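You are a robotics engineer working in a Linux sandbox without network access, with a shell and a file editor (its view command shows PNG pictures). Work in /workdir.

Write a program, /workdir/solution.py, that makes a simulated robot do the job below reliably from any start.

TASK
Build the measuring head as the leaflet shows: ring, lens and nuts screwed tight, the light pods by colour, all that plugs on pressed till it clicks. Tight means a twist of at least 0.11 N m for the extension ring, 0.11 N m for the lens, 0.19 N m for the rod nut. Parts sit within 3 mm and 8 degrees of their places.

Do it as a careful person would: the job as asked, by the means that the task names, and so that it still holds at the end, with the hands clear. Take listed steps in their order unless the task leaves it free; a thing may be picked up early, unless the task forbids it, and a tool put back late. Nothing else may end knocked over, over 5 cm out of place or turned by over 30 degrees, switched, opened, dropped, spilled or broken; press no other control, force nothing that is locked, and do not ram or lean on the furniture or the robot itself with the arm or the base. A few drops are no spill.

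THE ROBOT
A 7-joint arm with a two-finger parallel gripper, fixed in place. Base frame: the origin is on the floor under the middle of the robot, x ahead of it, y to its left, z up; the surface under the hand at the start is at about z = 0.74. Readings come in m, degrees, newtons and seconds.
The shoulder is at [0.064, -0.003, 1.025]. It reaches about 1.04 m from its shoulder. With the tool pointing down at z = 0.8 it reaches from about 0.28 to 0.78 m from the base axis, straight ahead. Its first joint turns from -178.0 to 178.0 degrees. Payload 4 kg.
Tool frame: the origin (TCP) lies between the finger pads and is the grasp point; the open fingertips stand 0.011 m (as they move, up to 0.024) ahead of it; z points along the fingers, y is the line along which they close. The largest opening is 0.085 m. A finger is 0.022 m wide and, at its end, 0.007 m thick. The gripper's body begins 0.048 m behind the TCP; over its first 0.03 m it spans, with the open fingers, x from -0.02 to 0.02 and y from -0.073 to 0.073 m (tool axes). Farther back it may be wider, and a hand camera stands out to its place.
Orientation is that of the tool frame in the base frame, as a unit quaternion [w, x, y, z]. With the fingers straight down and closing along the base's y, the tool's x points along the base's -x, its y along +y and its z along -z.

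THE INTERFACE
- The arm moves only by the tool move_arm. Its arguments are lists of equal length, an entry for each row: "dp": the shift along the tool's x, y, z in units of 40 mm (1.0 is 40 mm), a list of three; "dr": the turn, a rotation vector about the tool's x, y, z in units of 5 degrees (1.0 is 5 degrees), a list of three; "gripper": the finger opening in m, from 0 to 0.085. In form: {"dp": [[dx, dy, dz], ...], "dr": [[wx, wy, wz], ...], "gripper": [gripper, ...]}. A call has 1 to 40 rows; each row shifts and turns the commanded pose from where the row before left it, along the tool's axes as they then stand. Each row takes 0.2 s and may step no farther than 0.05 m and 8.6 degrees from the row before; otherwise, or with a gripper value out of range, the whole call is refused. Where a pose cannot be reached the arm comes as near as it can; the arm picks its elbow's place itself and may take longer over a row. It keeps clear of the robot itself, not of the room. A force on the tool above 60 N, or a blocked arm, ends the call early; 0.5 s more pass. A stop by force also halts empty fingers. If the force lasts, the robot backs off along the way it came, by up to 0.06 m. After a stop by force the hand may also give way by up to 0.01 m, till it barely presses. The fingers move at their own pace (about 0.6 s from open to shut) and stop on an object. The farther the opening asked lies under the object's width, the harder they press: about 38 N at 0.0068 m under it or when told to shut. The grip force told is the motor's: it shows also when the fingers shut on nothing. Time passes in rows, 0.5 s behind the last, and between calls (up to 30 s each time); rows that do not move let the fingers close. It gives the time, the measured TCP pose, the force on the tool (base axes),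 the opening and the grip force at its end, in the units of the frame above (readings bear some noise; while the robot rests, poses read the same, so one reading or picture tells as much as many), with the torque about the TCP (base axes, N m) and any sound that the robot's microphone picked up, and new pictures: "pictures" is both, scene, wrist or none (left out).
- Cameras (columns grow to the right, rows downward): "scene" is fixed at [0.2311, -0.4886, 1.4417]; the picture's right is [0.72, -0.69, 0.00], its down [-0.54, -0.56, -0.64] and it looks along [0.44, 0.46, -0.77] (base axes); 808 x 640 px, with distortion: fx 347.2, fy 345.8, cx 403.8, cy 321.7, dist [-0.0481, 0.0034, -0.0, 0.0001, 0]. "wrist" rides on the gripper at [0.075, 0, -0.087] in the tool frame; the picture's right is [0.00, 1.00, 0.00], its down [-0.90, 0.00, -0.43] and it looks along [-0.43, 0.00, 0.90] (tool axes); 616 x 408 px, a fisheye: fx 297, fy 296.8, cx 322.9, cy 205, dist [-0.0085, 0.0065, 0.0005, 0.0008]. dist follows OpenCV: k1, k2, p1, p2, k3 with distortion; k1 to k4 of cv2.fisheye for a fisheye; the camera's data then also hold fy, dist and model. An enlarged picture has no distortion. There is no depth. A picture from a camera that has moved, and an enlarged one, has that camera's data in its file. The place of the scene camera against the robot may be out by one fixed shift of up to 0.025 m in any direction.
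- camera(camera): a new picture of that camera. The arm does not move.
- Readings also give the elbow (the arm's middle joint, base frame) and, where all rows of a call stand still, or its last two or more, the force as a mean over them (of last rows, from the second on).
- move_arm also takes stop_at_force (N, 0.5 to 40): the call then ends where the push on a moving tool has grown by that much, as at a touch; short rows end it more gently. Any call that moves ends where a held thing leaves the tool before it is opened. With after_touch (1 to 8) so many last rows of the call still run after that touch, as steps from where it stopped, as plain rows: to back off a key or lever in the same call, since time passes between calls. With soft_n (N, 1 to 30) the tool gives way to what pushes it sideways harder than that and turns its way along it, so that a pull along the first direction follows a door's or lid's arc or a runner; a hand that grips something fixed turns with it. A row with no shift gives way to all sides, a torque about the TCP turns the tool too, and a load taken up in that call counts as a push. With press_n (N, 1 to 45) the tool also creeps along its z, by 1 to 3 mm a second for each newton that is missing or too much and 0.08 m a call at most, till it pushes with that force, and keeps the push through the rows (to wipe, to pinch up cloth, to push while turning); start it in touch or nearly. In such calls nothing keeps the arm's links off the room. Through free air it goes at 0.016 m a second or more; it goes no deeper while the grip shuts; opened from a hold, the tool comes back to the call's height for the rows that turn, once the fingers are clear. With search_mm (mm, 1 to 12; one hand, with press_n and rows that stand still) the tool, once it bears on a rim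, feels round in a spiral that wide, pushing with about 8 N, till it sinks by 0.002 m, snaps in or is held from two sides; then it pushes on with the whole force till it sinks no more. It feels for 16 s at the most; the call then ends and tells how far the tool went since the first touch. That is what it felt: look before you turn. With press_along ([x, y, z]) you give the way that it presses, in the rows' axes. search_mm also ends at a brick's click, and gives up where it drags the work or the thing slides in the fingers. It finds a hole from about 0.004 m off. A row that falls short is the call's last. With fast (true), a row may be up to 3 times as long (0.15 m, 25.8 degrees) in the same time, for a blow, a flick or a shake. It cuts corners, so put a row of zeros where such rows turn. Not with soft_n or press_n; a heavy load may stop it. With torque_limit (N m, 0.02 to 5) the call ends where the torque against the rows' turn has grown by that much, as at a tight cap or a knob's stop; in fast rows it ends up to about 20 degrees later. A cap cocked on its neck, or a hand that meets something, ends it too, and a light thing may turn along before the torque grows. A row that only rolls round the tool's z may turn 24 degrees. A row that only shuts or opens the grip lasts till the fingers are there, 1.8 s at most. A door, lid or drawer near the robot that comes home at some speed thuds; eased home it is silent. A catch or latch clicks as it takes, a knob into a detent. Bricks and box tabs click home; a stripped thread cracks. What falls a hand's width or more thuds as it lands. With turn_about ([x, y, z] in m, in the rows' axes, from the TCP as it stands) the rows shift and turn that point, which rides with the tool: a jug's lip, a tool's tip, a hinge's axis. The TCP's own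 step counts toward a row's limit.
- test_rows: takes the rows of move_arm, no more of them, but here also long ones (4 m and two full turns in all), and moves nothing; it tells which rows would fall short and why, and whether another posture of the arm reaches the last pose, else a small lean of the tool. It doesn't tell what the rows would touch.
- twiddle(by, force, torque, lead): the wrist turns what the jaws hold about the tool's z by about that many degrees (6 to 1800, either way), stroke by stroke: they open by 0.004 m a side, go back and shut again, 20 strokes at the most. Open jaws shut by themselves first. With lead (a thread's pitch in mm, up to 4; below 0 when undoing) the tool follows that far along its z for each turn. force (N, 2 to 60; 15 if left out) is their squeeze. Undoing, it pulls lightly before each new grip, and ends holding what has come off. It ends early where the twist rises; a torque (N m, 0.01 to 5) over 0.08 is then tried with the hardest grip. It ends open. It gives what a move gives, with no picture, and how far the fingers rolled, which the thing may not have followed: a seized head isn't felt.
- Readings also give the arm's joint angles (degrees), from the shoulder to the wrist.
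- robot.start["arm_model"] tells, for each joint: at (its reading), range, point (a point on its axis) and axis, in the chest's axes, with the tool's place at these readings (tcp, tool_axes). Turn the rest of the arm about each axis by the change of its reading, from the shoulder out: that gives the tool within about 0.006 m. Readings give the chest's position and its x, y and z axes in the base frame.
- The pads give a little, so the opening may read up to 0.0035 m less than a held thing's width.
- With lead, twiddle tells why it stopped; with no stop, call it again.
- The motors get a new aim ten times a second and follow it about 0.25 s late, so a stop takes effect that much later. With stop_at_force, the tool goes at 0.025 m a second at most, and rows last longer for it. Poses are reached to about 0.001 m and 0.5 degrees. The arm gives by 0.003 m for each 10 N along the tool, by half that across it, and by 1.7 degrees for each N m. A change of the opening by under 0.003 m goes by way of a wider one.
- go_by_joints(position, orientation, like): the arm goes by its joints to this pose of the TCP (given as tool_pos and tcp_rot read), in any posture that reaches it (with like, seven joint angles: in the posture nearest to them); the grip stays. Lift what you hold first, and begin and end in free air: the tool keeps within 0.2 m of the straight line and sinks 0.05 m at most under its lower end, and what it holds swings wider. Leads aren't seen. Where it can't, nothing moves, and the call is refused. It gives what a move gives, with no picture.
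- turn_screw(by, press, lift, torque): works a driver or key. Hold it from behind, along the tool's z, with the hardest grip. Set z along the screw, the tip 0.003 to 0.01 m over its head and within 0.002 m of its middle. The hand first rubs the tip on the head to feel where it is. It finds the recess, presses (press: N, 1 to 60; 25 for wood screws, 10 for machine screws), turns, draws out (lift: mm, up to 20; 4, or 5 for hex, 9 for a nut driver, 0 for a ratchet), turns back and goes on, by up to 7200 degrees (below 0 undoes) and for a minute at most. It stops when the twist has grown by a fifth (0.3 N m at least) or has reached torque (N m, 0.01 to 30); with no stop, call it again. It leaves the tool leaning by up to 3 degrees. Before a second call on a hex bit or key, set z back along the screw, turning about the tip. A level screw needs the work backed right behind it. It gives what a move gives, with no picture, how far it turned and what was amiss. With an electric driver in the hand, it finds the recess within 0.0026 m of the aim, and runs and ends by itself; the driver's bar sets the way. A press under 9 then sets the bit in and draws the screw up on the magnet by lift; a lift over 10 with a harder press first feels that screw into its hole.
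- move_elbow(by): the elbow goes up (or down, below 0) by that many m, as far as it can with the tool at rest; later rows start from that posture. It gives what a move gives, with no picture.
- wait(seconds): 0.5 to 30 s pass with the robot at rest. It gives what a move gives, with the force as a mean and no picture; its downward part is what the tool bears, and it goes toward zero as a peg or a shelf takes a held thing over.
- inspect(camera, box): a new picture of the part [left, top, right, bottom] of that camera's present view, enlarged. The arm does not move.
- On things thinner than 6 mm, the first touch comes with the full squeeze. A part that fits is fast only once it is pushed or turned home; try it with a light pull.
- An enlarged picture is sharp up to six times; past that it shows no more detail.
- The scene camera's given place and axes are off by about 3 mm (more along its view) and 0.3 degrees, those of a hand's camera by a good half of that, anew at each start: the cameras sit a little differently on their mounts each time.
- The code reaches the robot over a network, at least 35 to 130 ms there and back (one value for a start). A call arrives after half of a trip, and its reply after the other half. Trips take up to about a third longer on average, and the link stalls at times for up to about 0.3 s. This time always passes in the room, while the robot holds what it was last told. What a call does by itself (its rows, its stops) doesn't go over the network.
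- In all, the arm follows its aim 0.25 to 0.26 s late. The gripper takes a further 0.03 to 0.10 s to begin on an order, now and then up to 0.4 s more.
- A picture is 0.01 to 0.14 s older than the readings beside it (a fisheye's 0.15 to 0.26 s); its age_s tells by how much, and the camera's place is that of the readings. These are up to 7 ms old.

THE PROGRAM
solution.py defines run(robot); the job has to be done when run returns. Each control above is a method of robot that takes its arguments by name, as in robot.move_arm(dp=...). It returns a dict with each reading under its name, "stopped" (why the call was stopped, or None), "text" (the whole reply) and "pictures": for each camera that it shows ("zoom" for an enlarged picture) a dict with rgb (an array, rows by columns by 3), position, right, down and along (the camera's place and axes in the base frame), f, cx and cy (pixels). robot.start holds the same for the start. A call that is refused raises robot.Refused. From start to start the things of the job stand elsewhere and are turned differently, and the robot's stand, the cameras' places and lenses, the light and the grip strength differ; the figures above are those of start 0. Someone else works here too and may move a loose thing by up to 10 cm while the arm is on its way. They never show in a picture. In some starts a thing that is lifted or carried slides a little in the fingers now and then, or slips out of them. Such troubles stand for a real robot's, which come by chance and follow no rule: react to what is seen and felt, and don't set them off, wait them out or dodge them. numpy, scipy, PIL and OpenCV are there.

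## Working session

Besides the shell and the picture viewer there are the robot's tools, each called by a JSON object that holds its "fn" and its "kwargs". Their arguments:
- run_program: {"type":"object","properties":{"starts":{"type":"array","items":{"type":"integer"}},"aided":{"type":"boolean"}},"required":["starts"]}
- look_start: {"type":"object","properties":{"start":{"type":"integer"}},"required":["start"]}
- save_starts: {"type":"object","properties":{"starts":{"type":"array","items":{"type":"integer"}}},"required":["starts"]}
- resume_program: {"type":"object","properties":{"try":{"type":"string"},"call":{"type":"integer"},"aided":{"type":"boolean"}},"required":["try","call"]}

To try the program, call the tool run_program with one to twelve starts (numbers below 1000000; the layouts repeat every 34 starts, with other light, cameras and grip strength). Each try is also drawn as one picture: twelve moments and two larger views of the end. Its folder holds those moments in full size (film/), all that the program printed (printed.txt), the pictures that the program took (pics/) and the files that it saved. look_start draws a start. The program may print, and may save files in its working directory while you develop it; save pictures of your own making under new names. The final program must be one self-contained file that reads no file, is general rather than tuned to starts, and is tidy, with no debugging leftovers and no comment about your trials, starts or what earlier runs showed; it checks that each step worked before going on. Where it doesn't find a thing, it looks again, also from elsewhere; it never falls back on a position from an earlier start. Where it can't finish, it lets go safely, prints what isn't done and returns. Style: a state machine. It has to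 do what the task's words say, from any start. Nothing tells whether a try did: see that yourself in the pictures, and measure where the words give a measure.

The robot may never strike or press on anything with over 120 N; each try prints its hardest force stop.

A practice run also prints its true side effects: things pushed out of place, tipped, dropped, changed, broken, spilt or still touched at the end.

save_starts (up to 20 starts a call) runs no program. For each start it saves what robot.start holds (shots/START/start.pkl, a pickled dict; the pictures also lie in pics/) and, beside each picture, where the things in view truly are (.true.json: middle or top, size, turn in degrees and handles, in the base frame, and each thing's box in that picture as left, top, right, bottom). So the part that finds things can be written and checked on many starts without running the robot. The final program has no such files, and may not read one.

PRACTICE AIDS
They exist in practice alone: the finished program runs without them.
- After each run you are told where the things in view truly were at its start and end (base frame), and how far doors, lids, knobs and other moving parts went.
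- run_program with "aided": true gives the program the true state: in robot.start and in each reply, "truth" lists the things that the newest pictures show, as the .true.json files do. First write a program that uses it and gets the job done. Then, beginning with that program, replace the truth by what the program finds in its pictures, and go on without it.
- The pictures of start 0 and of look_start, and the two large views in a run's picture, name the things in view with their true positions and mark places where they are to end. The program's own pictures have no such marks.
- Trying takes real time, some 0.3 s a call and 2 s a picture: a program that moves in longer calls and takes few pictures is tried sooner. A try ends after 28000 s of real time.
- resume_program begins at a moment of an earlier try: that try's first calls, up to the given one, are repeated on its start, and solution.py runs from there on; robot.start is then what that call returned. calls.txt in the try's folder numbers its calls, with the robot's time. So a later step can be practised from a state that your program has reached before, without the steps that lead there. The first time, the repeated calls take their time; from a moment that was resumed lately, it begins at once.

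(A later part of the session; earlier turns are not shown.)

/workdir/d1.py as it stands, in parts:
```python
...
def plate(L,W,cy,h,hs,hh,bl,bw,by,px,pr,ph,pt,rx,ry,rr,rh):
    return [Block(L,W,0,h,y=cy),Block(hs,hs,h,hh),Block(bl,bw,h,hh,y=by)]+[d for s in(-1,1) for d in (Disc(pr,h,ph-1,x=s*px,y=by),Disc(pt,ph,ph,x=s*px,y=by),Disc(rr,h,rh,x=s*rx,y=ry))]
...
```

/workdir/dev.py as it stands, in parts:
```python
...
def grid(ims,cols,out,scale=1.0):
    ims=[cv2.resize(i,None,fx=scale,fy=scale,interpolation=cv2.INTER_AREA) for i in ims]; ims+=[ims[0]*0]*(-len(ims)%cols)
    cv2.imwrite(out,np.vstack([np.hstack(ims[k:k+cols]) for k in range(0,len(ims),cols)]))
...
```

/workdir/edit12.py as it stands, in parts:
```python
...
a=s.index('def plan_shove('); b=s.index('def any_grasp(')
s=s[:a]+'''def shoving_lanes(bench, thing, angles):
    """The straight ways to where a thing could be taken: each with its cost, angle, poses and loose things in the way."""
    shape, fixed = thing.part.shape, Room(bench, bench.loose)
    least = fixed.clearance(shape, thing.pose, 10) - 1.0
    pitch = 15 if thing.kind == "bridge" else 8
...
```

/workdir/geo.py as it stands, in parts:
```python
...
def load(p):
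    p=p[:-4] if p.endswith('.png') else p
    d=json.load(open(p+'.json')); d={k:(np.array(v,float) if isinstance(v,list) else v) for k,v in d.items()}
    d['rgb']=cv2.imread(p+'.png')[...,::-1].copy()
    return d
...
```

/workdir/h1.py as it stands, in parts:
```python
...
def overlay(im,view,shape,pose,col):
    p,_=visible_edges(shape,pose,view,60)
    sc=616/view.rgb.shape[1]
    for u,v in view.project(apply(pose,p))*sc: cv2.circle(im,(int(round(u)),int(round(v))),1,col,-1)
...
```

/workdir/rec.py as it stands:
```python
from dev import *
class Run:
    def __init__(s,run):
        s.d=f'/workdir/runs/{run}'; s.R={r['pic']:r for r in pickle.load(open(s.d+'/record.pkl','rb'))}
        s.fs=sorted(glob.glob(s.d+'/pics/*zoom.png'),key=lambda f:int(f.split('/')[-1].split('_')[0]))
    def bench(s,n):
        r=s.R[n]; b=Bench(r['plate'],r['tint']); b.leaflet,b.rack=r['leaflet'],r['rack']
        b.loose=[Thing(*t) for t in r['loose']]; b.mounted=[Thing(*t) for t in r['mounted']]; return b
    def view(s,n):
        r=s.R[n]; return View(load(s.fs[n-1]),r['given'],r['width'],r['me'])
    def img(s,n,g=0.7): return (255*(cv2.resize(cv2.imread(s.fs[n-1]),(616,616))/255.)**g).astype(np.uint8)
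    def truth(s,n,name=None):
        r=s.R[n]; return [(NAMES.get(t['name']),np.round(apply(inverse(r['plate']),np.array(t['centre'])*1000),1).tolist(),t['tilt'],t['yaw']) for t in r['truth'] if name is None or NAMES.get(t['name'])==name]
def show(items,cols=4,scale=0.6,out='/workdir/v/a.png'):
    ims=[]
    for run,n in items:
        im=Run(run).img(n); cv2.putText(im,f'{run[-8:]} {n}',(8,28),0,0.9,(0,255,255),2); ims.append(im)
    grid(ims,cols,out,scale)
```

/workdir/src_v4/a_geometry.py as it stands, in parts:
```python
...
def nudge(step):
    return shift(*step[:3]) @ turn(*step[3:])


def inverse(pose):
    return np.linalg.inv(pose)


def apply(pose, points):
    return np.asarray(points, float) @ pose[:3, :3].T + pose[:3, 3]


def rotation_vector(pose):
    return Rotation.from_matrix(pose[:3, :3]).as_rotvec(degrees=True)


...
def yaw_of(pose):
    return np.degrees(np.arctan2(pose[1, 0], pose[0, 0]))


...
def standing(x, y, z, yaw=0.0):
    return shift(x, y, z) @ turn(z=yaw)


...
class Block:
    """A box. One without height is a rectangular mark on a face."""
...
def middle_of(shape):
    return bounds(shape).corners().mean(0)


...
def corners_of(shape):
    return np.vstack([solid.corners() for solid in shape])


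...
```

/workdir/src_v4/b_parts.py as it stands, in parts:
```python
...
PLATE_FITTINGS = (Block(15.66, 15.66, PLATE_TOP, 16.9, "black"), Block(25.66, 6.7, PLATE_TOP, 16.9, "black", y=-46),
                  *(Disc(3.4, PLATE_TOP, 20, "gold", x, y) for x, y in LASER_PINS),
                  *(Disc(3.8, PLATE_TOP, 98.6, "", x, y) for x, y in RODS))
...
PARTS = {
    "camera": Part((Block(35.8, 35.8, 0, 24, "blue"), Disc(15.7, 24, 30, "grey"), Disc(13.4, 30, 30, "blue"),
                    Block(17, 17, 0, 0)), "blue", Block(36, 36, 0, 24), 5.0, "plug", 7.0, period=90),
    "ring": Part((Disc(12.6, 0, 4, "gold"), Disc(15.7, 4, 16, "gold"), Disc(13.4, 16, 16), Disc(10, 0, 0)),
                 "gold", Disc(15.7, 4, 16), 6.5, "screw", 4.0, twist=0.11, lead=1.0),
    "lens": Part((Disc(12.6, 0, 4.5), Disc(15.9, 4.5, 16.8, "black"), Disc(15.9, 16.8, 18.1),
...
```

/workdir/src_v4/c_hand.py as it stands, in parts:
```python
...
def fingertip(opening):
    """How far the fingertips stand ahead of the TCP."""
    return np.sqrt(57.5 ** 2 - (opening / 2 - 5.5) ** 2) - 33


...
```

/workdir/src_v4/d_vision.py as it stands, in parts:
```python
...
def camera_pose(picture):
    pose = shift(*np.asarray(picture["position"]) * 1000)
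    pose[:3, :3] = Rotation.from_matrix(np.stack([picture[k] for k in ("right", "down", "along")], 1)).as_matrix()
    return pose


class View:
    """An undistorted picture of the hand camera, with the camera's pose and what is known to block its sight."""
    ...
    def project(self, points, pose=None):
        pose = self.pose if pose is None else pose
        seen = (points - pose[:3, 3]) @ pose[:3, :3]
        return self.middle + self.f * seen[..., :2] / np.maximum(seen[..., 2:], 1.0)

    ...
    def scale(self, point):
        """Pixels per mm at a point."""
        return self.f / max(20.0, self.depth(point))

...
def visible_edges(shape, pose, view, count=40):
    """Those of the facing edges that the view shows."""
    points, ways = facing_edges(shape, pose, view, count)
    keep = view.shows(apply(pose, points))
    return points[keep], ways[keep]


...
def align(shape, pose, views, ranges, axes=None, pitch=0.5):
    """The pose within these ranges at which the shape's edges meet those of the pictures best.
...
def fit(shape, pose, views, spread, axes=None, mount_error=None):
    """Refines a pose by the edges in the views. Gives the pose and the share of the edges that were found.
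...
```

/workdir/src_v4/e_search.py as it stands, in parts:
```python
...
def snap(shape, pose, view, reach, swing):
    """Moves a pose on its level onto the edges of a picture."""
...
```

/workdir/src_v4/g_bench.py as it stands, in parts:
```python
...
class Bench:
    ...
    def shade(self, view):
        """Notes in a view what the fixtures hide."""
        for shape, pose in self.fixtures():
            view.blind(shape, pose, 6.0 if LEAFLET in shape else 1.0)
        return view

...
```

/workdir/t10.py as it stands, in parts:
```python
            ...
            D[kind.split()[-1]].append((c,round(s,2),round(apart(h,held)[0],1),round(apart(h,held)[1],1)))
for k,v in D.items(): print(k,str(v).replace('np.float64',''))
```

View /workdir/v/a.png

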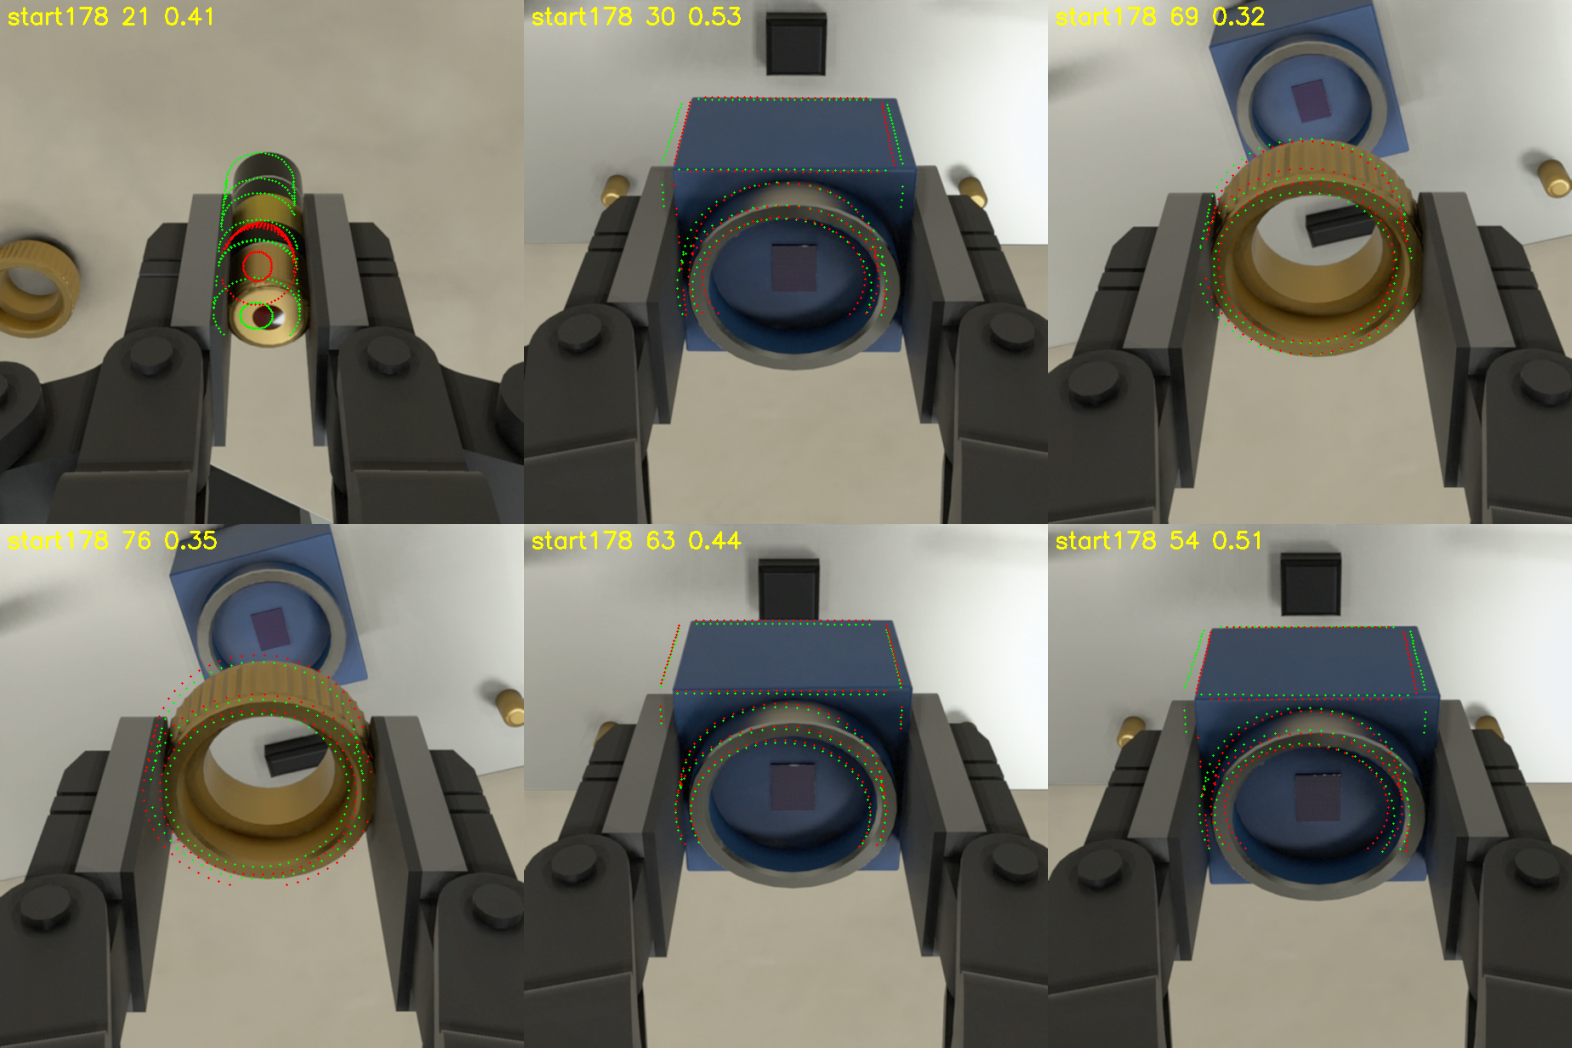

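```bash
cd /workdir; grep -h calibrate runs/02[5-7]*/log.txt | sed -e 's/np.float64//' -e 's/array//g' | cut -c26-150; ls -d runs/02[5-7]* | tr '\n' ' '; cat > h2.py <<'E'
from rec import *
R=Run(sys.argv[1]); r=R.R[19]; ims=[]
for n in range(13,19):
    v=R.view(n); v.pose=v.given@nudge(r['me']); im=overlay(v,[(PLATE_FITTINGS,r['plate'])]); ims.append(im); print(n,v.given[:3,3],R.R[n]['me'])
grid(ims,3,'/workdir/v/a.png',0.85)
E
python h2.py 027_start178
```

```text
 pic18 (([450.99, 383.54, 740.  ]), (-45.11), 0.83, ([-1.8 , -1.8 , -1.15, -0.32, -0.21, -0.08]))
 pic18 (([451.32, 312.29, 740.  ]), (-44.97), 0.83, ([-1.1 , -0.27, -3.3 , -0.08, -0.1 , -0.21]))
 pic18 (([451.18, 312.43, 740.  ]), (-45.13), 0.86, ([0.48, 0.99, 0.32, 0.06, 0.  , 0.05]))
 pic18 (([556.9 , 277.16, 740.  ]), (-45.12), 0.85, ([-1.11,  0.15,  3.89, -0.14, -0.1 ,  0.11]))
 pic18 (([557.36, 276.92, 740.  ]), (-44.78), 0.86, ([ 1.1 , -0.69,  0.92, -0.12,  0.15,  0.02]))
 pic18 (([522.05, 383.05, 740.  ]), (-44.57), 0.85, ([-0.03, -2.63, -0.56, -0.26, -0.11, -0.16]))
 pic18 (([639.91,   1.49, 740.  ]), (-90.09), 0.86, ([ 0.87, -0.49, -1.53, -0.14, -0.12, -0.11]))
 pic18 (([ 490.18, -198.2 ,  740.  ]), (-90.15), 0.84, ([-1.02,  0.44,  3.69, -0.11,  0.05,  0.05]))
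 pic18 (([521.92, 383.34, 740.  ]), (-44.98), 0.85, ([ 0.74, -1.07,  2.11, -0.07, -0.05, -0.01]))
 pic18 (([451.36, 312.37, 740.  ]), (-45.15), 0.84, ([-1.19, -0.7 , -3.09, -0.16, -0.1 , -0.01]))
 pic18 (([557.01, 277.17, 740.  ]), (-44.96), 0.85, ([-1.39,  0.17,  3.93, -0.13, -0.03, -0.02]))
 pic18 (([557.47, 276.87, 740.  ]), (-44.83), 0.85, ([ 0.87, -0.94,  0.8 , -0.17,  0.19,  0.06]))
 pic18 (([521.96, 383.13, 740.  ]), (-44.66), 0.85, ([ 0.24, -1.7 , -0.66, -0.06, -0.2 , -0.09]))
 pic18 (([ 490.19, -198.11,  740.  ]), (-90.17), 0.84, ([-1.08,  0.37,  3.65, -0.13,  0.06,  0.06]))
 pic18 (([557.29, 277.01, 740.  ]), (-44.93), 0.85, ([ 0.91, -0.35, -1.73,  0.1 ,  0.01, -0.01]))
 pic18 (([521.99, 241.82, 740.  ]), (-45.03), 0.85, ([ 1.75, -1.56, -0.24, -0.19,  0.17,  0.04]))
 pic18 (([521.97, 383.31, 740.  ]), (-44.98), 0.85, ([ 0.66, -1.16,  2.11, -0.09, -0.03,  0.01]))
 pic18 (([486.35, 347.87, 740.  ]), (-45.17), 0.84, ([-0.66, -1.46,  0.75, -0.02, -0.1 ,  0.04]))
 pic18 (([ 489.46, -198.42,  740.  ]), (-89.95), 0.87, ([ 1.89, -1.14,  0.01,  0.06,  0.12,  0.05]))
 pic18 (([557.32, 277.08, 740.  ]), (-44.93), 0.85, ([ 1.34, -0.37, -1.64,  0.11, -0.11, -0.04]))
 pic18 (([490.3 , -48.38, 740.  ]), (-90.08), 0.84, ([-0.8 ,  2.73,  0.09,  0.  ,  0.02,  0.01]))
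 pic18 (([ 489.75, -198.37,  740.  ]), (-89.99), 0.86, ([ 0.84, -2.39,  0.31,  0.19,  0.03, -0.05]))
 pic18 (([539.71, -98.3 , 740.  ]), (-89.97), 0.85, ([1.46, 0.37, 4.14, 0.07, 0.09, 0.01]))
 pic18 (([ 489.94, -147.9 ,  740.  ]), (-90.11), 0.84, ([-0.34, -1.73,  2.5 , -0.01, -0.17, -0.02]))
 pic18 (([486.43, 348.1 , 740.  ]), (-45.11), 0.85, ([-1.84, -0.11, -0.17, -0.08, -0.2 , -0.13]))
 pic18 (([451. , 312.6, 740. ]), (-45.03), 0.85, ([ 0.62, -0.7 , -1.78,  0.05, -0.01, -0.05]))
 pic18 (([486.33, 277.08, 740.  ]), (-44.72), 0.76, ([ 1.71,  1.44, -1.21,  0.22, -0.41, -0.25]))
 pic18 (([557.16, 277.57, 740.  ]), (-44.94), 0.85, ([-1.52, -0.41,  1.85,  0.12,  0.19,  0.08]))
 pic18 (([521.61, 241.98, 740.  ]), (-45.14), 0.84, ([ 1.67, -2.12, -0.57, -0.07,  0.03,  0.02]))
runs/025_start137 runs/025_start141 runs/025_start146 runs/025_start147 runs/025_start148 runs/025_start151 runs/025_start153 runs/025_start154 runs/025_start156 runs/025_start159 runs/025_start161 runs/025_start167 runs/026_start141 runs/026_start147 runs/026_start148 runs/026_start151 runs/026_start154 runs/026_start156 runs/026_start159 runs/026_start161 runs/026_start162 runs/026_start167 runs/027_start156 runs/027_start170 runs/027_start172 runs/027_start173 runs/027_start174 runs/027_start176 runs/027_start177 runs/027_start178 runs/027_start179 runs/027_start203 13 [ 442.1   342.43 1033.75] [0. 0. 0. 0. 0. 0.]
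14 [ 442.14  342.44 1033.83] [0. 0. 0. 0. 0. 0.]
15 [550.6  316.63 966.02] [0. 0. 0. 0. 0. 0.]
16 [550.59 316.67 966.  ] [0. 0. 0. 0. 0. 0.]
17 [ 527.68  215.33 1028.22] [0. 0. 0. 0. 0. 0.]
18 [ 527.67  215.34 1028.23] [0. 0. 0. 0. 0. 0.]
```

View /workdir/v/a.png

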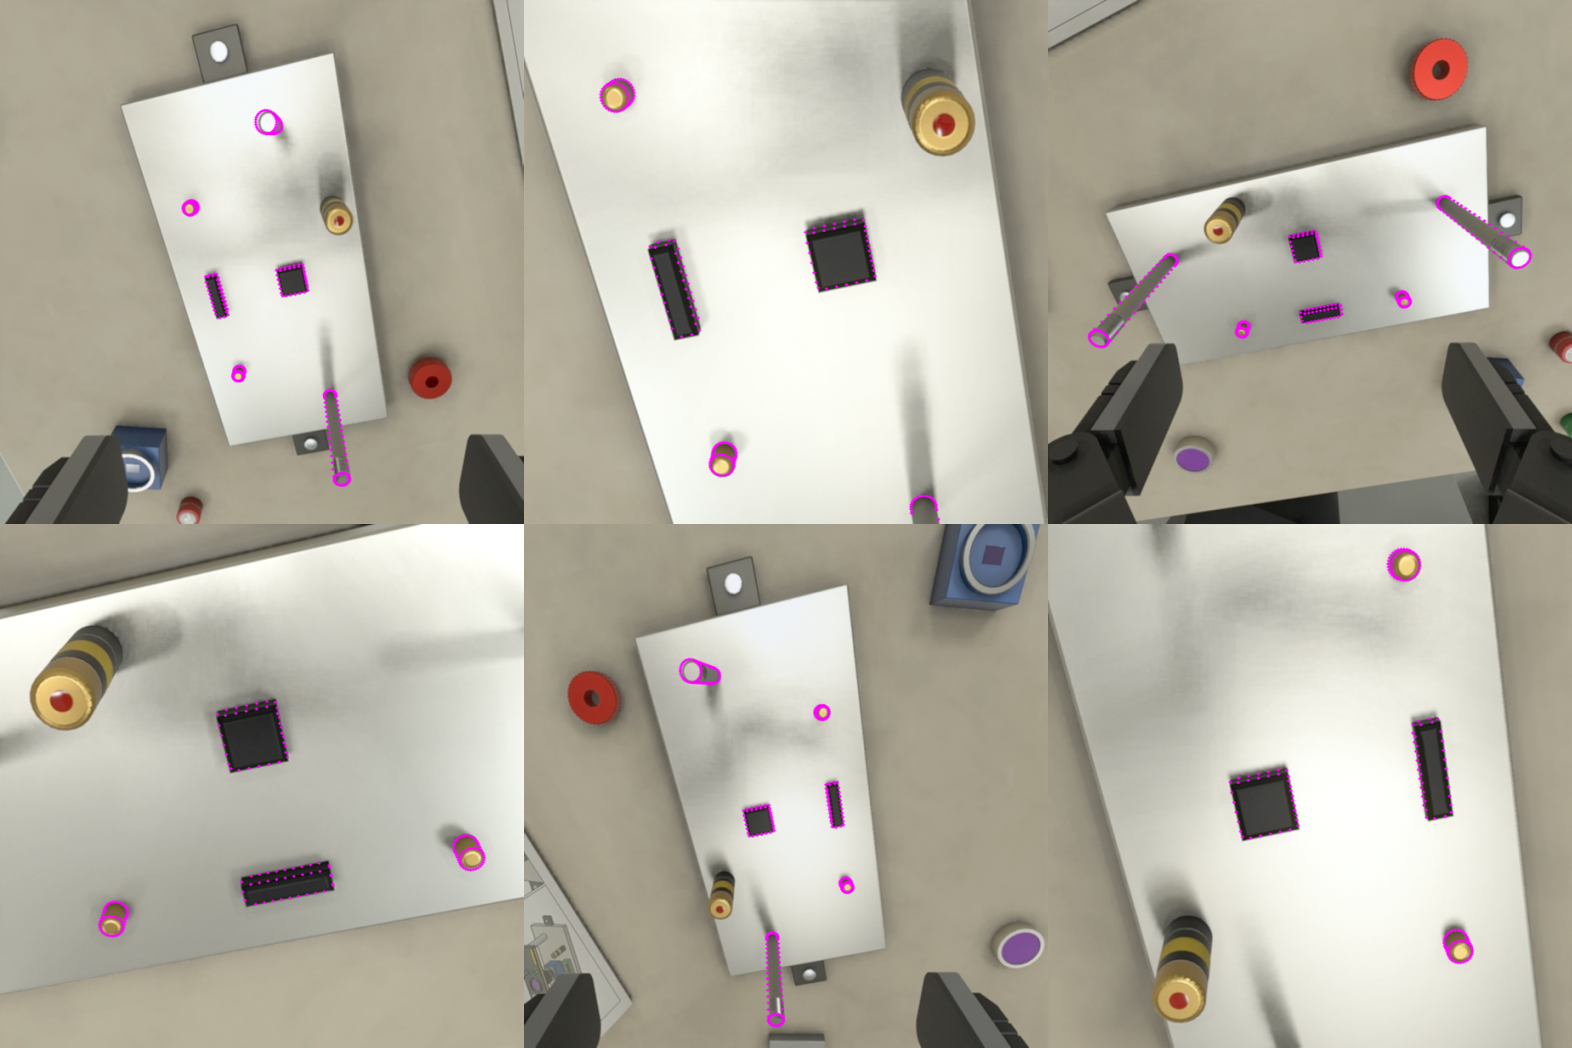

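```bash
cd /workdir; export OMP_NUM_THREADS=1; cat > h3.py <<'E'
from rec import *
def calviews(R,me):
    first=min(R.R); vs=[]
    for n in range(first,first+6):
        r=R.R[n]; vs.append(View(load(R.fs[n-1]),r['given'],r['width'],me))
    return vs,R.R[first]['plate']
def heldoff(R,me,most=8):
    out=[]
    for n,r in R.R.items():
        if r['held'] and r['state']=='carry' and R.R[n-1]['state']=='grasp' and r['held'][0] in('camera','ring','lens','filter','driver') and len(out)<most:
            kind,held,w=r['held']; sh=PARTS[kind].shape; v=R.bench(n).shade(View(load(R.fs[n-1]),r['given'],r['width'],me))
            p=align(sh,v.tool@held,[v],[3,3,0,0,0,0],v.tool,0.4); p,s=fit(sh,p,[v],[1,1,0.3,0.3,0.5,0.3],v.tool)
            if s>0.5: out.append([*(apply(inverse(v.tool)@p,middle_of(sh))-apply(held,middle_of(sh))),s])
    return np.median(out,0)
if __name__=='__main__':
  for run in sys.argv[1:]:
    R=Run(run); me=R.R[max(R.R)]['me']; print(run,me,'held off',heldoff(R,me))
E
ls runs/*/record.pkl | wc -l; timeout 500 python h3.py $(ls runs/02[67]*/record.pkl | cut -d/ -f2)
```

```text
36
026_start141 [-1.19 -0.7  -3.09 -0.16 -0.1  -0.01] held off [0.01 0.28 0.02 0.82]
026_start147 [-1.39  0.17  3.93 -0.13 -0.03 -0.02] held off [-0.08 -0.23  0.01  0.73]
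026_start148 [ 0.87 -0.94  0.8  -0.17  0.19  0.06] held off [-0.02 -0.27 -0.1   0.8 ]
026_start151 [ 0.24 -1.7  -0.66 -0.06 -0.2  -0.09] held off [-0.17  0.16 -0.11  0.7 ]
026_start154 [-1.08  0.37  3.65 -0.13  0.06  0.06] held off [-0.34 -0.37 -0.16  0.82]
026_start156 [ 0.91 -0.35 -1.73  0.1   0.01 -0.01] held off [-0.    0.28 -0.05  0.78]
026_start159 [ 1.75 -1.56 -0.24 -0.19  0.17  0.04] held off [ 0.01  0.19 -0.07  0.83]
026_start161 [ 0.66 -1.16  2.11 -0.09 -0.03  0.01] held off [-0.08 -0.02 -0.08  0.74]
026_start162 [-0.66 -1.46  0.75 -0.02 -0.1   0.04] held off [-0.14  0.18 -0.06  0.7 ]
026_start167 [ 1.89 -1.14  0.01  0.06  0.12  0.05] held off [-0.04  0.14 -0.11  0.78]
027_start156 [ 1.34 -0.37 -1.64  0.11 -0.11 -0.04] held off [ 0.01  0.5  -0.06  0.81]
027_start170 [-0.8   2.73  0.09  0.    0.02  0.01] held off [-0.11  0.27 -0.01  0.82]
027_start172 [ 0.84 -2.39  0.31  0.19  0.03 -0.05] held off [-0.09  0.11  0.    0.77]
027_start173 [1.46 0.37 4.14 0.07 0.09 0.01] held off [ 0.02 -0.01 -0.13  0.83]
027_start174 [-0.34 -1.73  2.5  -0.01 -0.17 -0.02] held off [ 0.03 -0.19 -0.09  0.81]
027_start176 [-1.84 -0.11 -0.17 -0.08 -0.2  -0.13] held off [-0.04  0.11 -0.07  0.8 ]
027_start177 [ 0.62 -0.7  -1.78  0.05 -0.01 -0.05] held off [-0.08  0.   -0.    0.82]
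027_start178 [ 1.71  1.44 -1.21  0.22 -0.41 -0.25] held off [-0.17  1.78 -0.02  0.59]
027_start179 [-1.52 -0.41  1.85  0.12  0.19  0.08] held off [ 0.06 -0.79 -0.07  0.73]
027_start203 [ 1.67 -2.12 -0.57 -0.07  0.03  0.02] held off [-0.19  0.16  0.07  0.84]
```

```bash
cd /workdir; export OMP_NUM_THREADS=1; cat > h4.py <<'E'
from h3 import *
for run in sys.argv[1:]:
    R=Run(run); me=np.zeros(6); vs,plate=calviews(R,me)
    marks = corners_of(PLATE_FITTINGS[:4])
    fs = [fit(PLATE_FITTINGS, snap(PLATE_FITTINGS, plate, view, 6, 2), [view], [1, 1, 0, 0, 0, 1]) for view in vs]
    for p,s in fs: print('  ',p[:2,3],round(yaw_of(p),2),round(s,2))
    fits=[f[0] for f in fs]
    def errors(state):
        points = apply(plate @ standing(*state[:2], 0, state[2]), marks)
        misses = [(view.project(points, view.given @ nudge(state[3:])) - view.project(apply(pose, marks))).ravel()
                  / view.scale(points[0]) for view, pose in zip(vs, fits)]
        return np.concatenate([*misses, state[3:] / [4, 4, 1, 0.3, 0.3, 0.3]])
    state = least_squares(errors, np.zeros(9), loss="soft_l1", f_scale=0.5).x
    me[:]=state[3:]; p=plate@standing(*state[:2],0,state[2]); print(run,'LS',me)
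    for k in range(8):
        p,s=fit(PLATE_FITTINGS,p,vs,[1,1,0,0,0,0.5],mount_error=me); print('  ',k,p[:2,3],round(yaw_of(p),2),round(s,3),me)
    print(heldoff(R,me))
E
python h4.py 027_start178 027_start179
```

```text
   [486.94 277.3 ] -44.91 0.84
   [487.09 277.39] -44.93 0.91
   [485.79 278.15] -44.4 0.75
   [486.86 277.5 ] -44.8 0.77
   [485.94 276.95] -44.75 0.88
   [485.84 276.95] -44.8 0.76
027_start178 LS [ 3.01  1.99 -0.1   0.4  -0.69 -0.08]
   0 [486.32 277.08] -44.77 0.76 [ 1.74  1.46 -1.2   0.23 -0.42 -0.2 ]
   1 [486.33 277.08] -44.72 0.756 [ 1.71  1.44 -1.21  0.22 -0.41 -0.25]
   2 [486.33 277.08] -44.7 0.761 [ 1.72  1.42 -1.21  0.22 -0.41 -0.26]
   3 [486.33 277.08] -44.7 0.752 [ 1.71  1.43 -1.22  0.22 -0.4  -0.26]
   4 [486.33 277.08] -44.7 0.757 [ 1.71  1.43 -1.22  0.22 -0.4  -0.26]
   5 [486.32 277.08] -44.7 0.757 [ 1.69  1.46 -1.21  0.23 -0.4  -0.26]
   6 [486.33 277.08] -44.7 0.76 [ 1.72  1.43 -1.2   0.22 -0.41 -0.26]
   7 [486.32 277.08] -44.7 0.757 [ 1.69  1.45 -1.22  0.23 -0.4  -0.26]
[-0.18  1.77 -0.02  0.59]
   [557.42 277.57] -44.85 0.72
   [557.52 277.46] -44.77 0.66
   [557.53 276.61] -45.09 0.62
   [556.72 276.04] -44.74 0.64
   [556.54 277.49] -44.94 0.78
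   [556.44 277.47] -44.92 0.65
027_start179 LS [-2.79 -1.23  0.06 -0.18  0.45  0.1 ]
   0 [557.16 277.57] -44.92 0.853 [-1.53 -0.41  1.85  0.12  0.19  0.06]
   1 [557.16 277.57] -44.94 0.854 [-1.52 -0.41  1.85  0.12  0.19  0.08]
   2 [557.16 277.57] -44.95 0.855 [-1.51 -0.41  1.85  0.12  0.18  0.09]
   3 [557.16 277.57] -44.95 0.857 [-1.52 -0.4   1.84  0.12  0.18  0.09]
   4 [557.16 277.57] -44.95 0.855 [-1.51 -0.4   1.85  0.12  0.18  0.09]
   5 [557.16 277.57] -44.95 0.855 [-1.5  -0.4   1.85  0.12  0.18  0.09]
   6 [557.16 277.57] -44.95 0.854 [-1.51 -0.4   1.85  0.12  0.18  0.09]
   7 [557.16 277.57] -44.95 0.855 [-1.51 -0.4   1.84  0.12  0.18  0.09]
[ 0.05 -0.79 -0.07  0.73]
```

```bash
cd /workdir; export OMP_NUM_THREADS=1; cat > h5.py <<'E'
from h3 import *
for run in sys.argv[1:]:
    R=Run(run); me0=R.R[max(R.R)]['me']; plate=R.R[max(R.R)]['plate']
    for dx in (-4,-3,-2,-1,0,1,2,3):
        me=me0+dx*np.array([1,0,0,0,-np.degrees(1/270),0]); vs,_=calviews(R,me); p=plate
        for k in range(3): p,s=fit(PLATE_FITTINGS,p,vs,[1,1,0,0,0,0.5],mount_error=me)
        print(run,dx,p[:2,3],round(yaw_of(p),2),round(s,3),me,np.array([fit(PLATE_FITTINGS,p,[v],[1e-3,0,0,0,0,0])[1] for v in vs]))
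E
python h5.py 027_start178 027_start179 027_start156
```

```text
027_start178 -4 [486.33 277.08] -44.7 0.756 [ 1.7   1.43 -1.2   0.22 -0.4  -0.26] [0.71 0.85 0.6  0.83 0.84 0.79]
027_start178 -3 [486.33 277.08] -44.71 0.755 [ 1.7   1.43 -1.21  0.22 -0.4  -0.26] [0.72 0.84 0.59 0.82 0.85 0.78]
027_start178 -2 [486.33 277.07] -44.71 0.758 [ 1.72  1.4  -1.22  0.22 -0.41 -0.26] [0.72 0.85 0.6  0.82 0.84 0.8 ]
027_start178 -1 [486.33 277.08] -44.71 0.754 [ 1.7   1.44 -1.21  0.22 -0.4  -0.26] [0.73 0.83 0.61 0.82 0.85 0.78]
027_start178 0 [486.33 277.08] -44.7 0.757 [ 1.71  1.43 -1.22  0.22 -0.4  -0.26] [0.72 0.84 0.61 0.83 0.85 0.78]
027_start178 1 [486.33 277.08] -44.7 0.759 [ 1.7   1.46 -1.2   0.23 -0.4  -0.26] [0.72 0.84 0.59 0.82 0.85 0.77]
027_start178 2 [486.33 277.08] -44.71 0.76 [ 1.69  1.43 -1.21  0.22 -0.4  -0.26] [0.72 0.86 0.6  0.82 0.84 0.8 ]
027_start178 3 [486.33 277.08] -44.71 0.757 [ 1.7   1.43 -1.2   0.22 -0.4  -0.26] [0.73 0.84 0.61 0.83 0.85 0.8 ]
027_start179 -4 [557.16 277.57] -44.95 0.856 [-1.51 -0.41  1.84  0.12  0.18  0.09] [0.82 0.92 0.87 0.83 0.86 0.82]
027_start179 -3 [557.16 277.57] -44.95 0.855 [-1.52 -0.4   1.84  0.12  0.19  0.09] [0.82 0.92 0.87 0.82 0.86 0.82]
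027_start179 -2 [557.16 277.57] -44.95 0.855 [-1.53 -0.41  1.85  0.12  0.19  0.09] [0.82 0.92 0.87 0.83 0.87 0.81]
027_start179 -1 [557.16 277.57] -44.95 0.854 [-1.53 -0.41  1.84  0.12  0.19  0.09] [0.82 0.93 0.88 0.83 0.87 0.82]
027_start179 0 [557.16 277.57] -44.95 0.855 [-1.52 -0.41  1.85  0.12  0.18  0.09] [0.82 0.92 0.87 0.83 0.86 0.82]
027_start179 1 [557.16 277.57] -44.95 0.852 [-1.52 -0.39  1.84  0.12  0.19  0.09] [0.82 0.92 0.87 0.83 0.86 0.82]
027_start179 2 [557.16 277.57] -44.95 0.856 [-1.52 -0.41  1.84  0.12  0.18  0.09] [0.82 0.93 0.88 0.83 0.87 0.81]
027_start179 3 [557.16 277.57] -44.95 0.855 [-1.5  -0.41  1.85  0.12  0.18  0.09] [0.82 0.92 0.87 0.84 0.87 0.81]
027_start156 -4 [557.31 277.09] -44.93 0.849 [ 1.35 -0.37 -1.64  0.11 -0.11 -0.04] [0.82 0.86 0.85 0.91 0.88 0.79]
027_start156 -3 [557.32 277.09] -44.93 0.85 [ 1.33 -0.37 -1.63  0.11 -0.11 -0.04] [0.82 0.87 0.85 0.92 0.88 0.79]
027_start156 -2 [557.32 277.08] -44.93 0.85 [ 1.34 -0.37 -1.63  0.11 -0.11 -0.04] [0.82 0.86 0.85 0.9  0.88 0.79]
027_start156 -1 [557.32 277.08] -44.93 0.849 [ 1.34 -0.37 -1.64  0.11 -0.11 -0.04] [0.82 0.86 0.85 0.91 0.88 0.78]
027_start156 0 [557.32 277.08] -44.93 0.853 [ 1.34 -0.37 -1.63  0.11 -0.11 -0.04] [0.82 0.87 0.86 0.9  0.88 0.78]
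027_start156 1 [557.32 277.08] -44.93 0.85 [ 1.34 -0.37 -1.63  0.11 -0.11 -0.04] [0.82 0.86 0.85 0.91 0.88 0.78]
027_start156 2 [557.32 277.08] -44.93 0.849 [ 1.35 -0.37 -1.64  0.11 -0.11 -0.04] [0.83 0.86 0.85 0.91 0.88 0.78]
027_start156 3 [557.32 277.09] -44.93 0.849 [ 1.33 -0.38 -1.64  0.1  -0.1  -0.04] [0.82 0.86 0.85 0.91 0.87 0.79]
```

```bash
cd /workdir; export OMP_NUM_THREADS=1; cat > h6.py <<'E'
from h3 import *
for run in sys.argv[1:]:
    R=Run(run); me0=R.R[max(R.R)]['me']; plate=R.R[max(R.R)]['plate']
    vs,_=calviews(R,me0); print(run)
    for n,v in zip(range(13,19),vs):
        p=plate
        for k in range(3): p,s=fit(PLATE_FITTINGS,p,[v],[3,3,3,1,1,1])
        j=json.load(open(R.fs[n-1][:-3]+'json'))
        print(n,'plate moved',(inverse(plate)@p)[:3,3],rotation_vector(inverse(plate)@p),round(s,2),'f %.0f c %.0f %.0f'%(j['f'],j['cx'],j['cy']),j.get('age_s'),v.rgb.shape)
E
python h6.py 027_start178 027_start179 027_start177; cat runs/027_start178/pics/022_zoom.json 2>/dev/null | tr -d '\n ' ; ls runs/027_start178/pics | sed -n 28,42p; sed -n 18,30p runs/027_start178/calls.txt | cut -c1-200
```

```text
027_start178
13 plate moved [-0.21 -0.05  0.85] [-0.5   0.41 -0.15] 0.83 f 575 c 341 428 0.228 (616, 616, 3)
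14 plate moved [-0.14  0.09  0.9 ] [-0.59  0.51 -0.16] 0.92 f 1263 c 366 515 0.255 (616, 616, 3)
15 plate moved [-0.84  0.18 -0.23] [ 0.28  0.58 -0.05] 0.87 f 449 c 308 338 0.259 (616, 616, 3)
16 plate moved [-0.07  0.29  0.21] [ 0.3   0.42 -0.03] 0.88 f 993 c 307 355 0.229 (616, 616, 3)
17 plate moved [0.26 0.12 0.52] [ 0.41 -0.43 -0.04] 0.89 f 547 c 272 448 0.233 (616, 616, 3)
18 plate moved [0.2  0.04 0.57] [ 0.42 -0.62 -0.04] 0.85 f 1210 c 245 549 0.249 (616, 616, 3)
027_start179
13 plate moved [-0.02 -0.08 -0.01] [ 0.26 -0.05 -0.  ] 0.85 f 573 c 340 426 0.214 (616, 616, 3)
14 plate moved [-0.05  0.06 -0.04] [ 0.11  0.11 -0.03] 0.92 f 1253 c 364 511 0.217 (616, 616, 3)
15 plate moved [0.07 0.   0.  ] [-0.12 -0.06 -0.  ] 0.86 f 454 c 300 338 0.189 (616, 616, 3)
16 plate moved [ 0.08 -0.09 -0.14] [-0.04 -0.19  0.06] 0.85 f 1006 c 296 354 0.192 (616, 616, 3)
17 plate moved [-0.1   0.09  0.58] [-0.07  0.2   0.09] 0.89 f 545 c 276 446 0.197 (616, 616, 3)
18 plate moved [-0.    0.01  0.41] [-0.07 -0.04  0.09] 0.83 f 1212 c 254 549 0.201 (616, 616, 3)
027_start177
13 plate moved [-0.01 -0.09 -0.06] [-0.01  0.07 -0.04] 0.86 f 550 c 342 435 0.23 (616, 616, 3)
14 plate moved [-0.04  0.07 -0.07] [-0.17  0.23 -0.05] 0.84 f 1210 c 364 528 0.244 (616, 616, 3)
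15 plate moved [-0.17 -0.07 -0.02] [-0.09  0.13  0.03] 0.88 f 460 c 302 339 0.244 (616, 616, 3)
16 plate moved [ 0.01 -0.03  0.03] [-0.06  0.2  -0.04] 0.84 f 1012 c 298 356 0.224 (616, 616, 3)
17 plate moved [-0.01  0.04 -0.  ] [0.07 0.12 0.01] 0.89 f 552 c 269 436 0.237 (616, 616, 3)
18 plate moved [-0.01  0.05  0.14] [ 0.1  -0.03  0.04] 0.83 f 1215 c 245 531 0.227 (616, 616, 3)
021_zoom.png
025_zoom.json
025_zoom.png
026_zoom.json
026_zoom.png
028_zoom.json
028_zoom.png
029_zoom.json
029_zoom.png
032_zoom.json
032_zoom.png
033_zoom.json
033_zoom.png
036_zoom.json
036_zoom.png
18 15.2 s inspect
19 15.3 s inspect
20 33.9 s move_arm
21 33.9 s inspect
22 34.0 s inspect
23 37.8 s move_arm
24 37.8 s inspect
25 37.9 s inspect
26 41.6 s move_arm
27 41.7 s inspect
28 41.7 s inspect
29 58.4 s move_arm
30 58.5 s inspect
```

```bash
cd /workdir; export OMP_NUM_THREADS=1; cat > h7.py <<'E'
from rec import *
def padshape(w,t=7.0,half=11.0,dz=0.0,L=37.5,dy=0.0):
    tip=fingertip(w)+dz
    return tuple(Block(2*half,t,tip-L,tip,y=s*(w/2+dy+t/2)) for s in(-1,1))
if __name__=='__main__':
    R=Run('027_start177'); me=R.R[max(R.R)]['me']; ims=[]
    for n in (1,3,15,20,23,26):
        p=load(R.fs[n-1]); r=R.R.get(n); w=r['width'] if r else 85
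        v=View(p,camera_pose(p),w,me); v.cover[:]=np.inf; print(n,w,v.f,r and r['state'])
        ims.append(overlay(v,[(padshape(w),v.tool)],0.6,20))
    grid(ims,3,'/workdir/v/a.png',0.85)
E
python h7.py
```

```text
1 85 421.4 None
3 85 417.4 None
15 85.2 459.6 take_stock
20 45.199999999999996 1129.2 grasp
23 35.9 877.7 insert
26 40.7 1145.2 grasp
```

View /workdir/v/a.png

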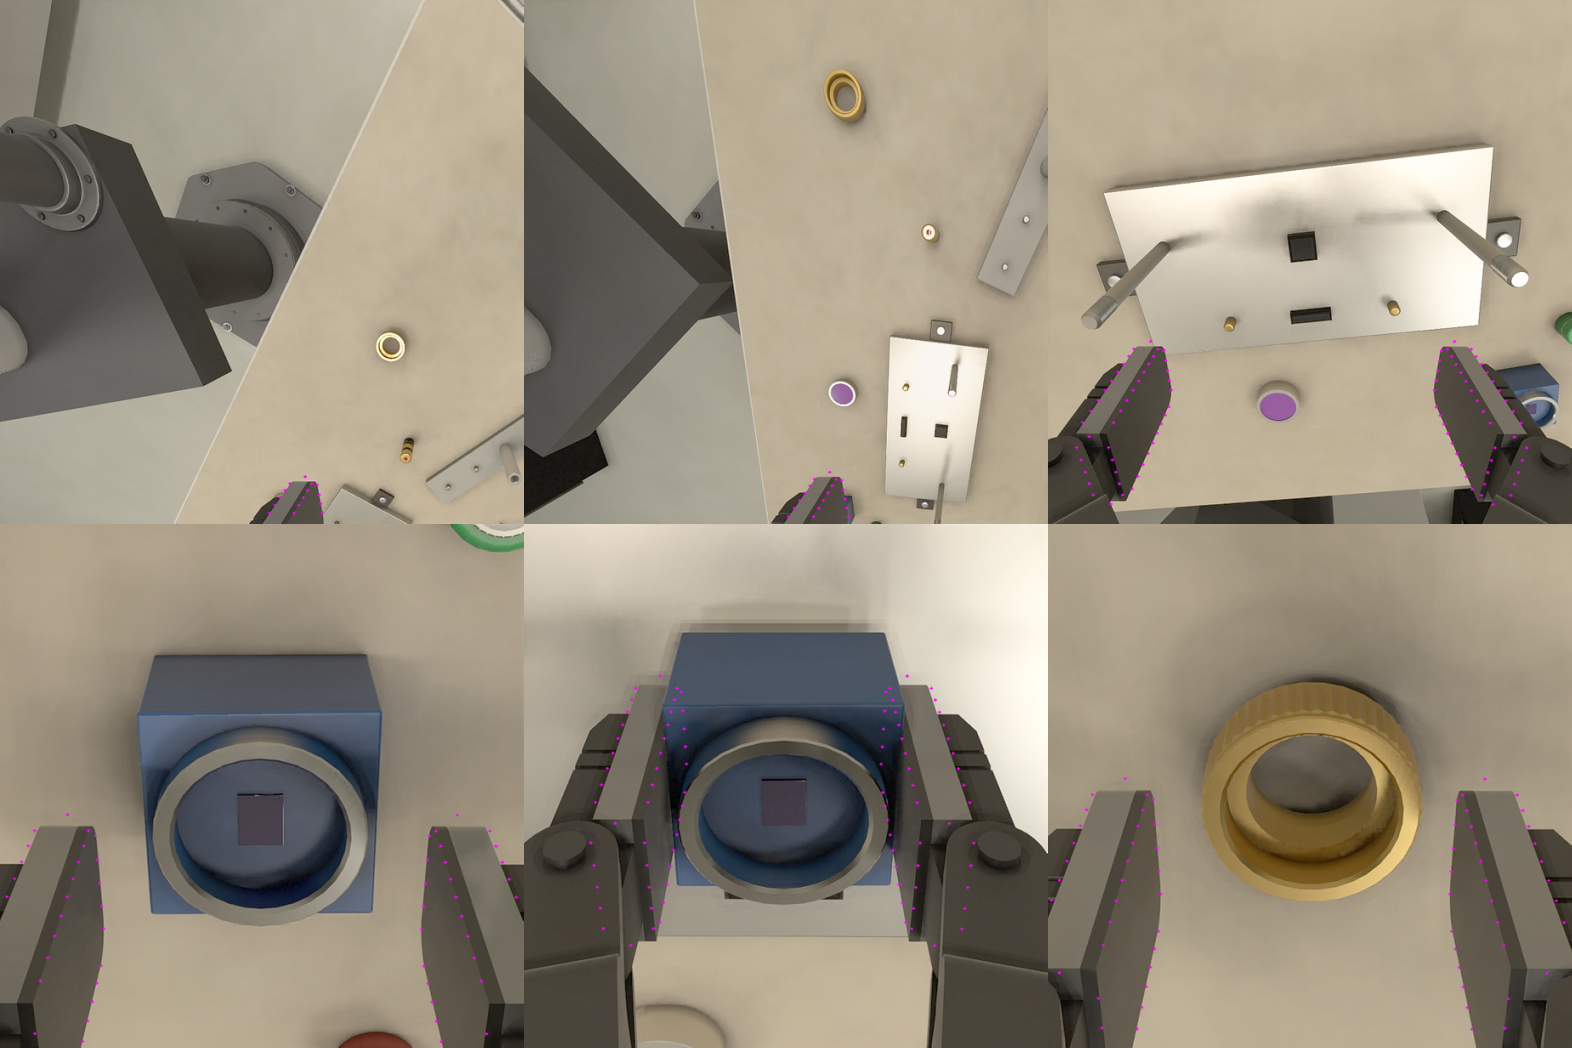

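```bash
cd /workdir; export OMP_NUM_THREADS=1; cat > h8.py <<'E'
from h7 import *
def crop(run,n,shape,side,z=5):
    R=Run(run); me=R.R[max(R.R)]['me']; r=R.R[n]; v=View(load(R.fs[n-1]),r['given'],r['width'],me); v.cover[:]=np.inf
    c=v.project(apply(v.tool,[0,side*47,-6])).astype(int); x0,y0=np.clip(c-[70,100],0,[616-140,616-200])
    im=cv2.resize((255*(v.rgb[y0:y0+200,x0:x0+140,::-1]/255.)**0.5).astype(np.uint8),None,fx=z,fy=z,interpolation=cv2.INTER_CUBIC)
    if shape:
        P,_=visible_edges(shape,v.tool,v,40)
        for p in (v.project(apply(v.tool,P))-[x0,y0]+0.5)*z: cv2.circle(im,(int(p[0]),int(p[1])),2,(255,0,255),-1)
    return im
if __name__=='__main__':
    s=padshape(85.2)
    grid([crop('027_start177',15,None,1,4),crop('027_start177',15,s,1,4),crop('027_start173',15,s,-1,4)],3,'/workdir/v/a.png',0.9)
E
python h8.py
```

```text
(no output)
```

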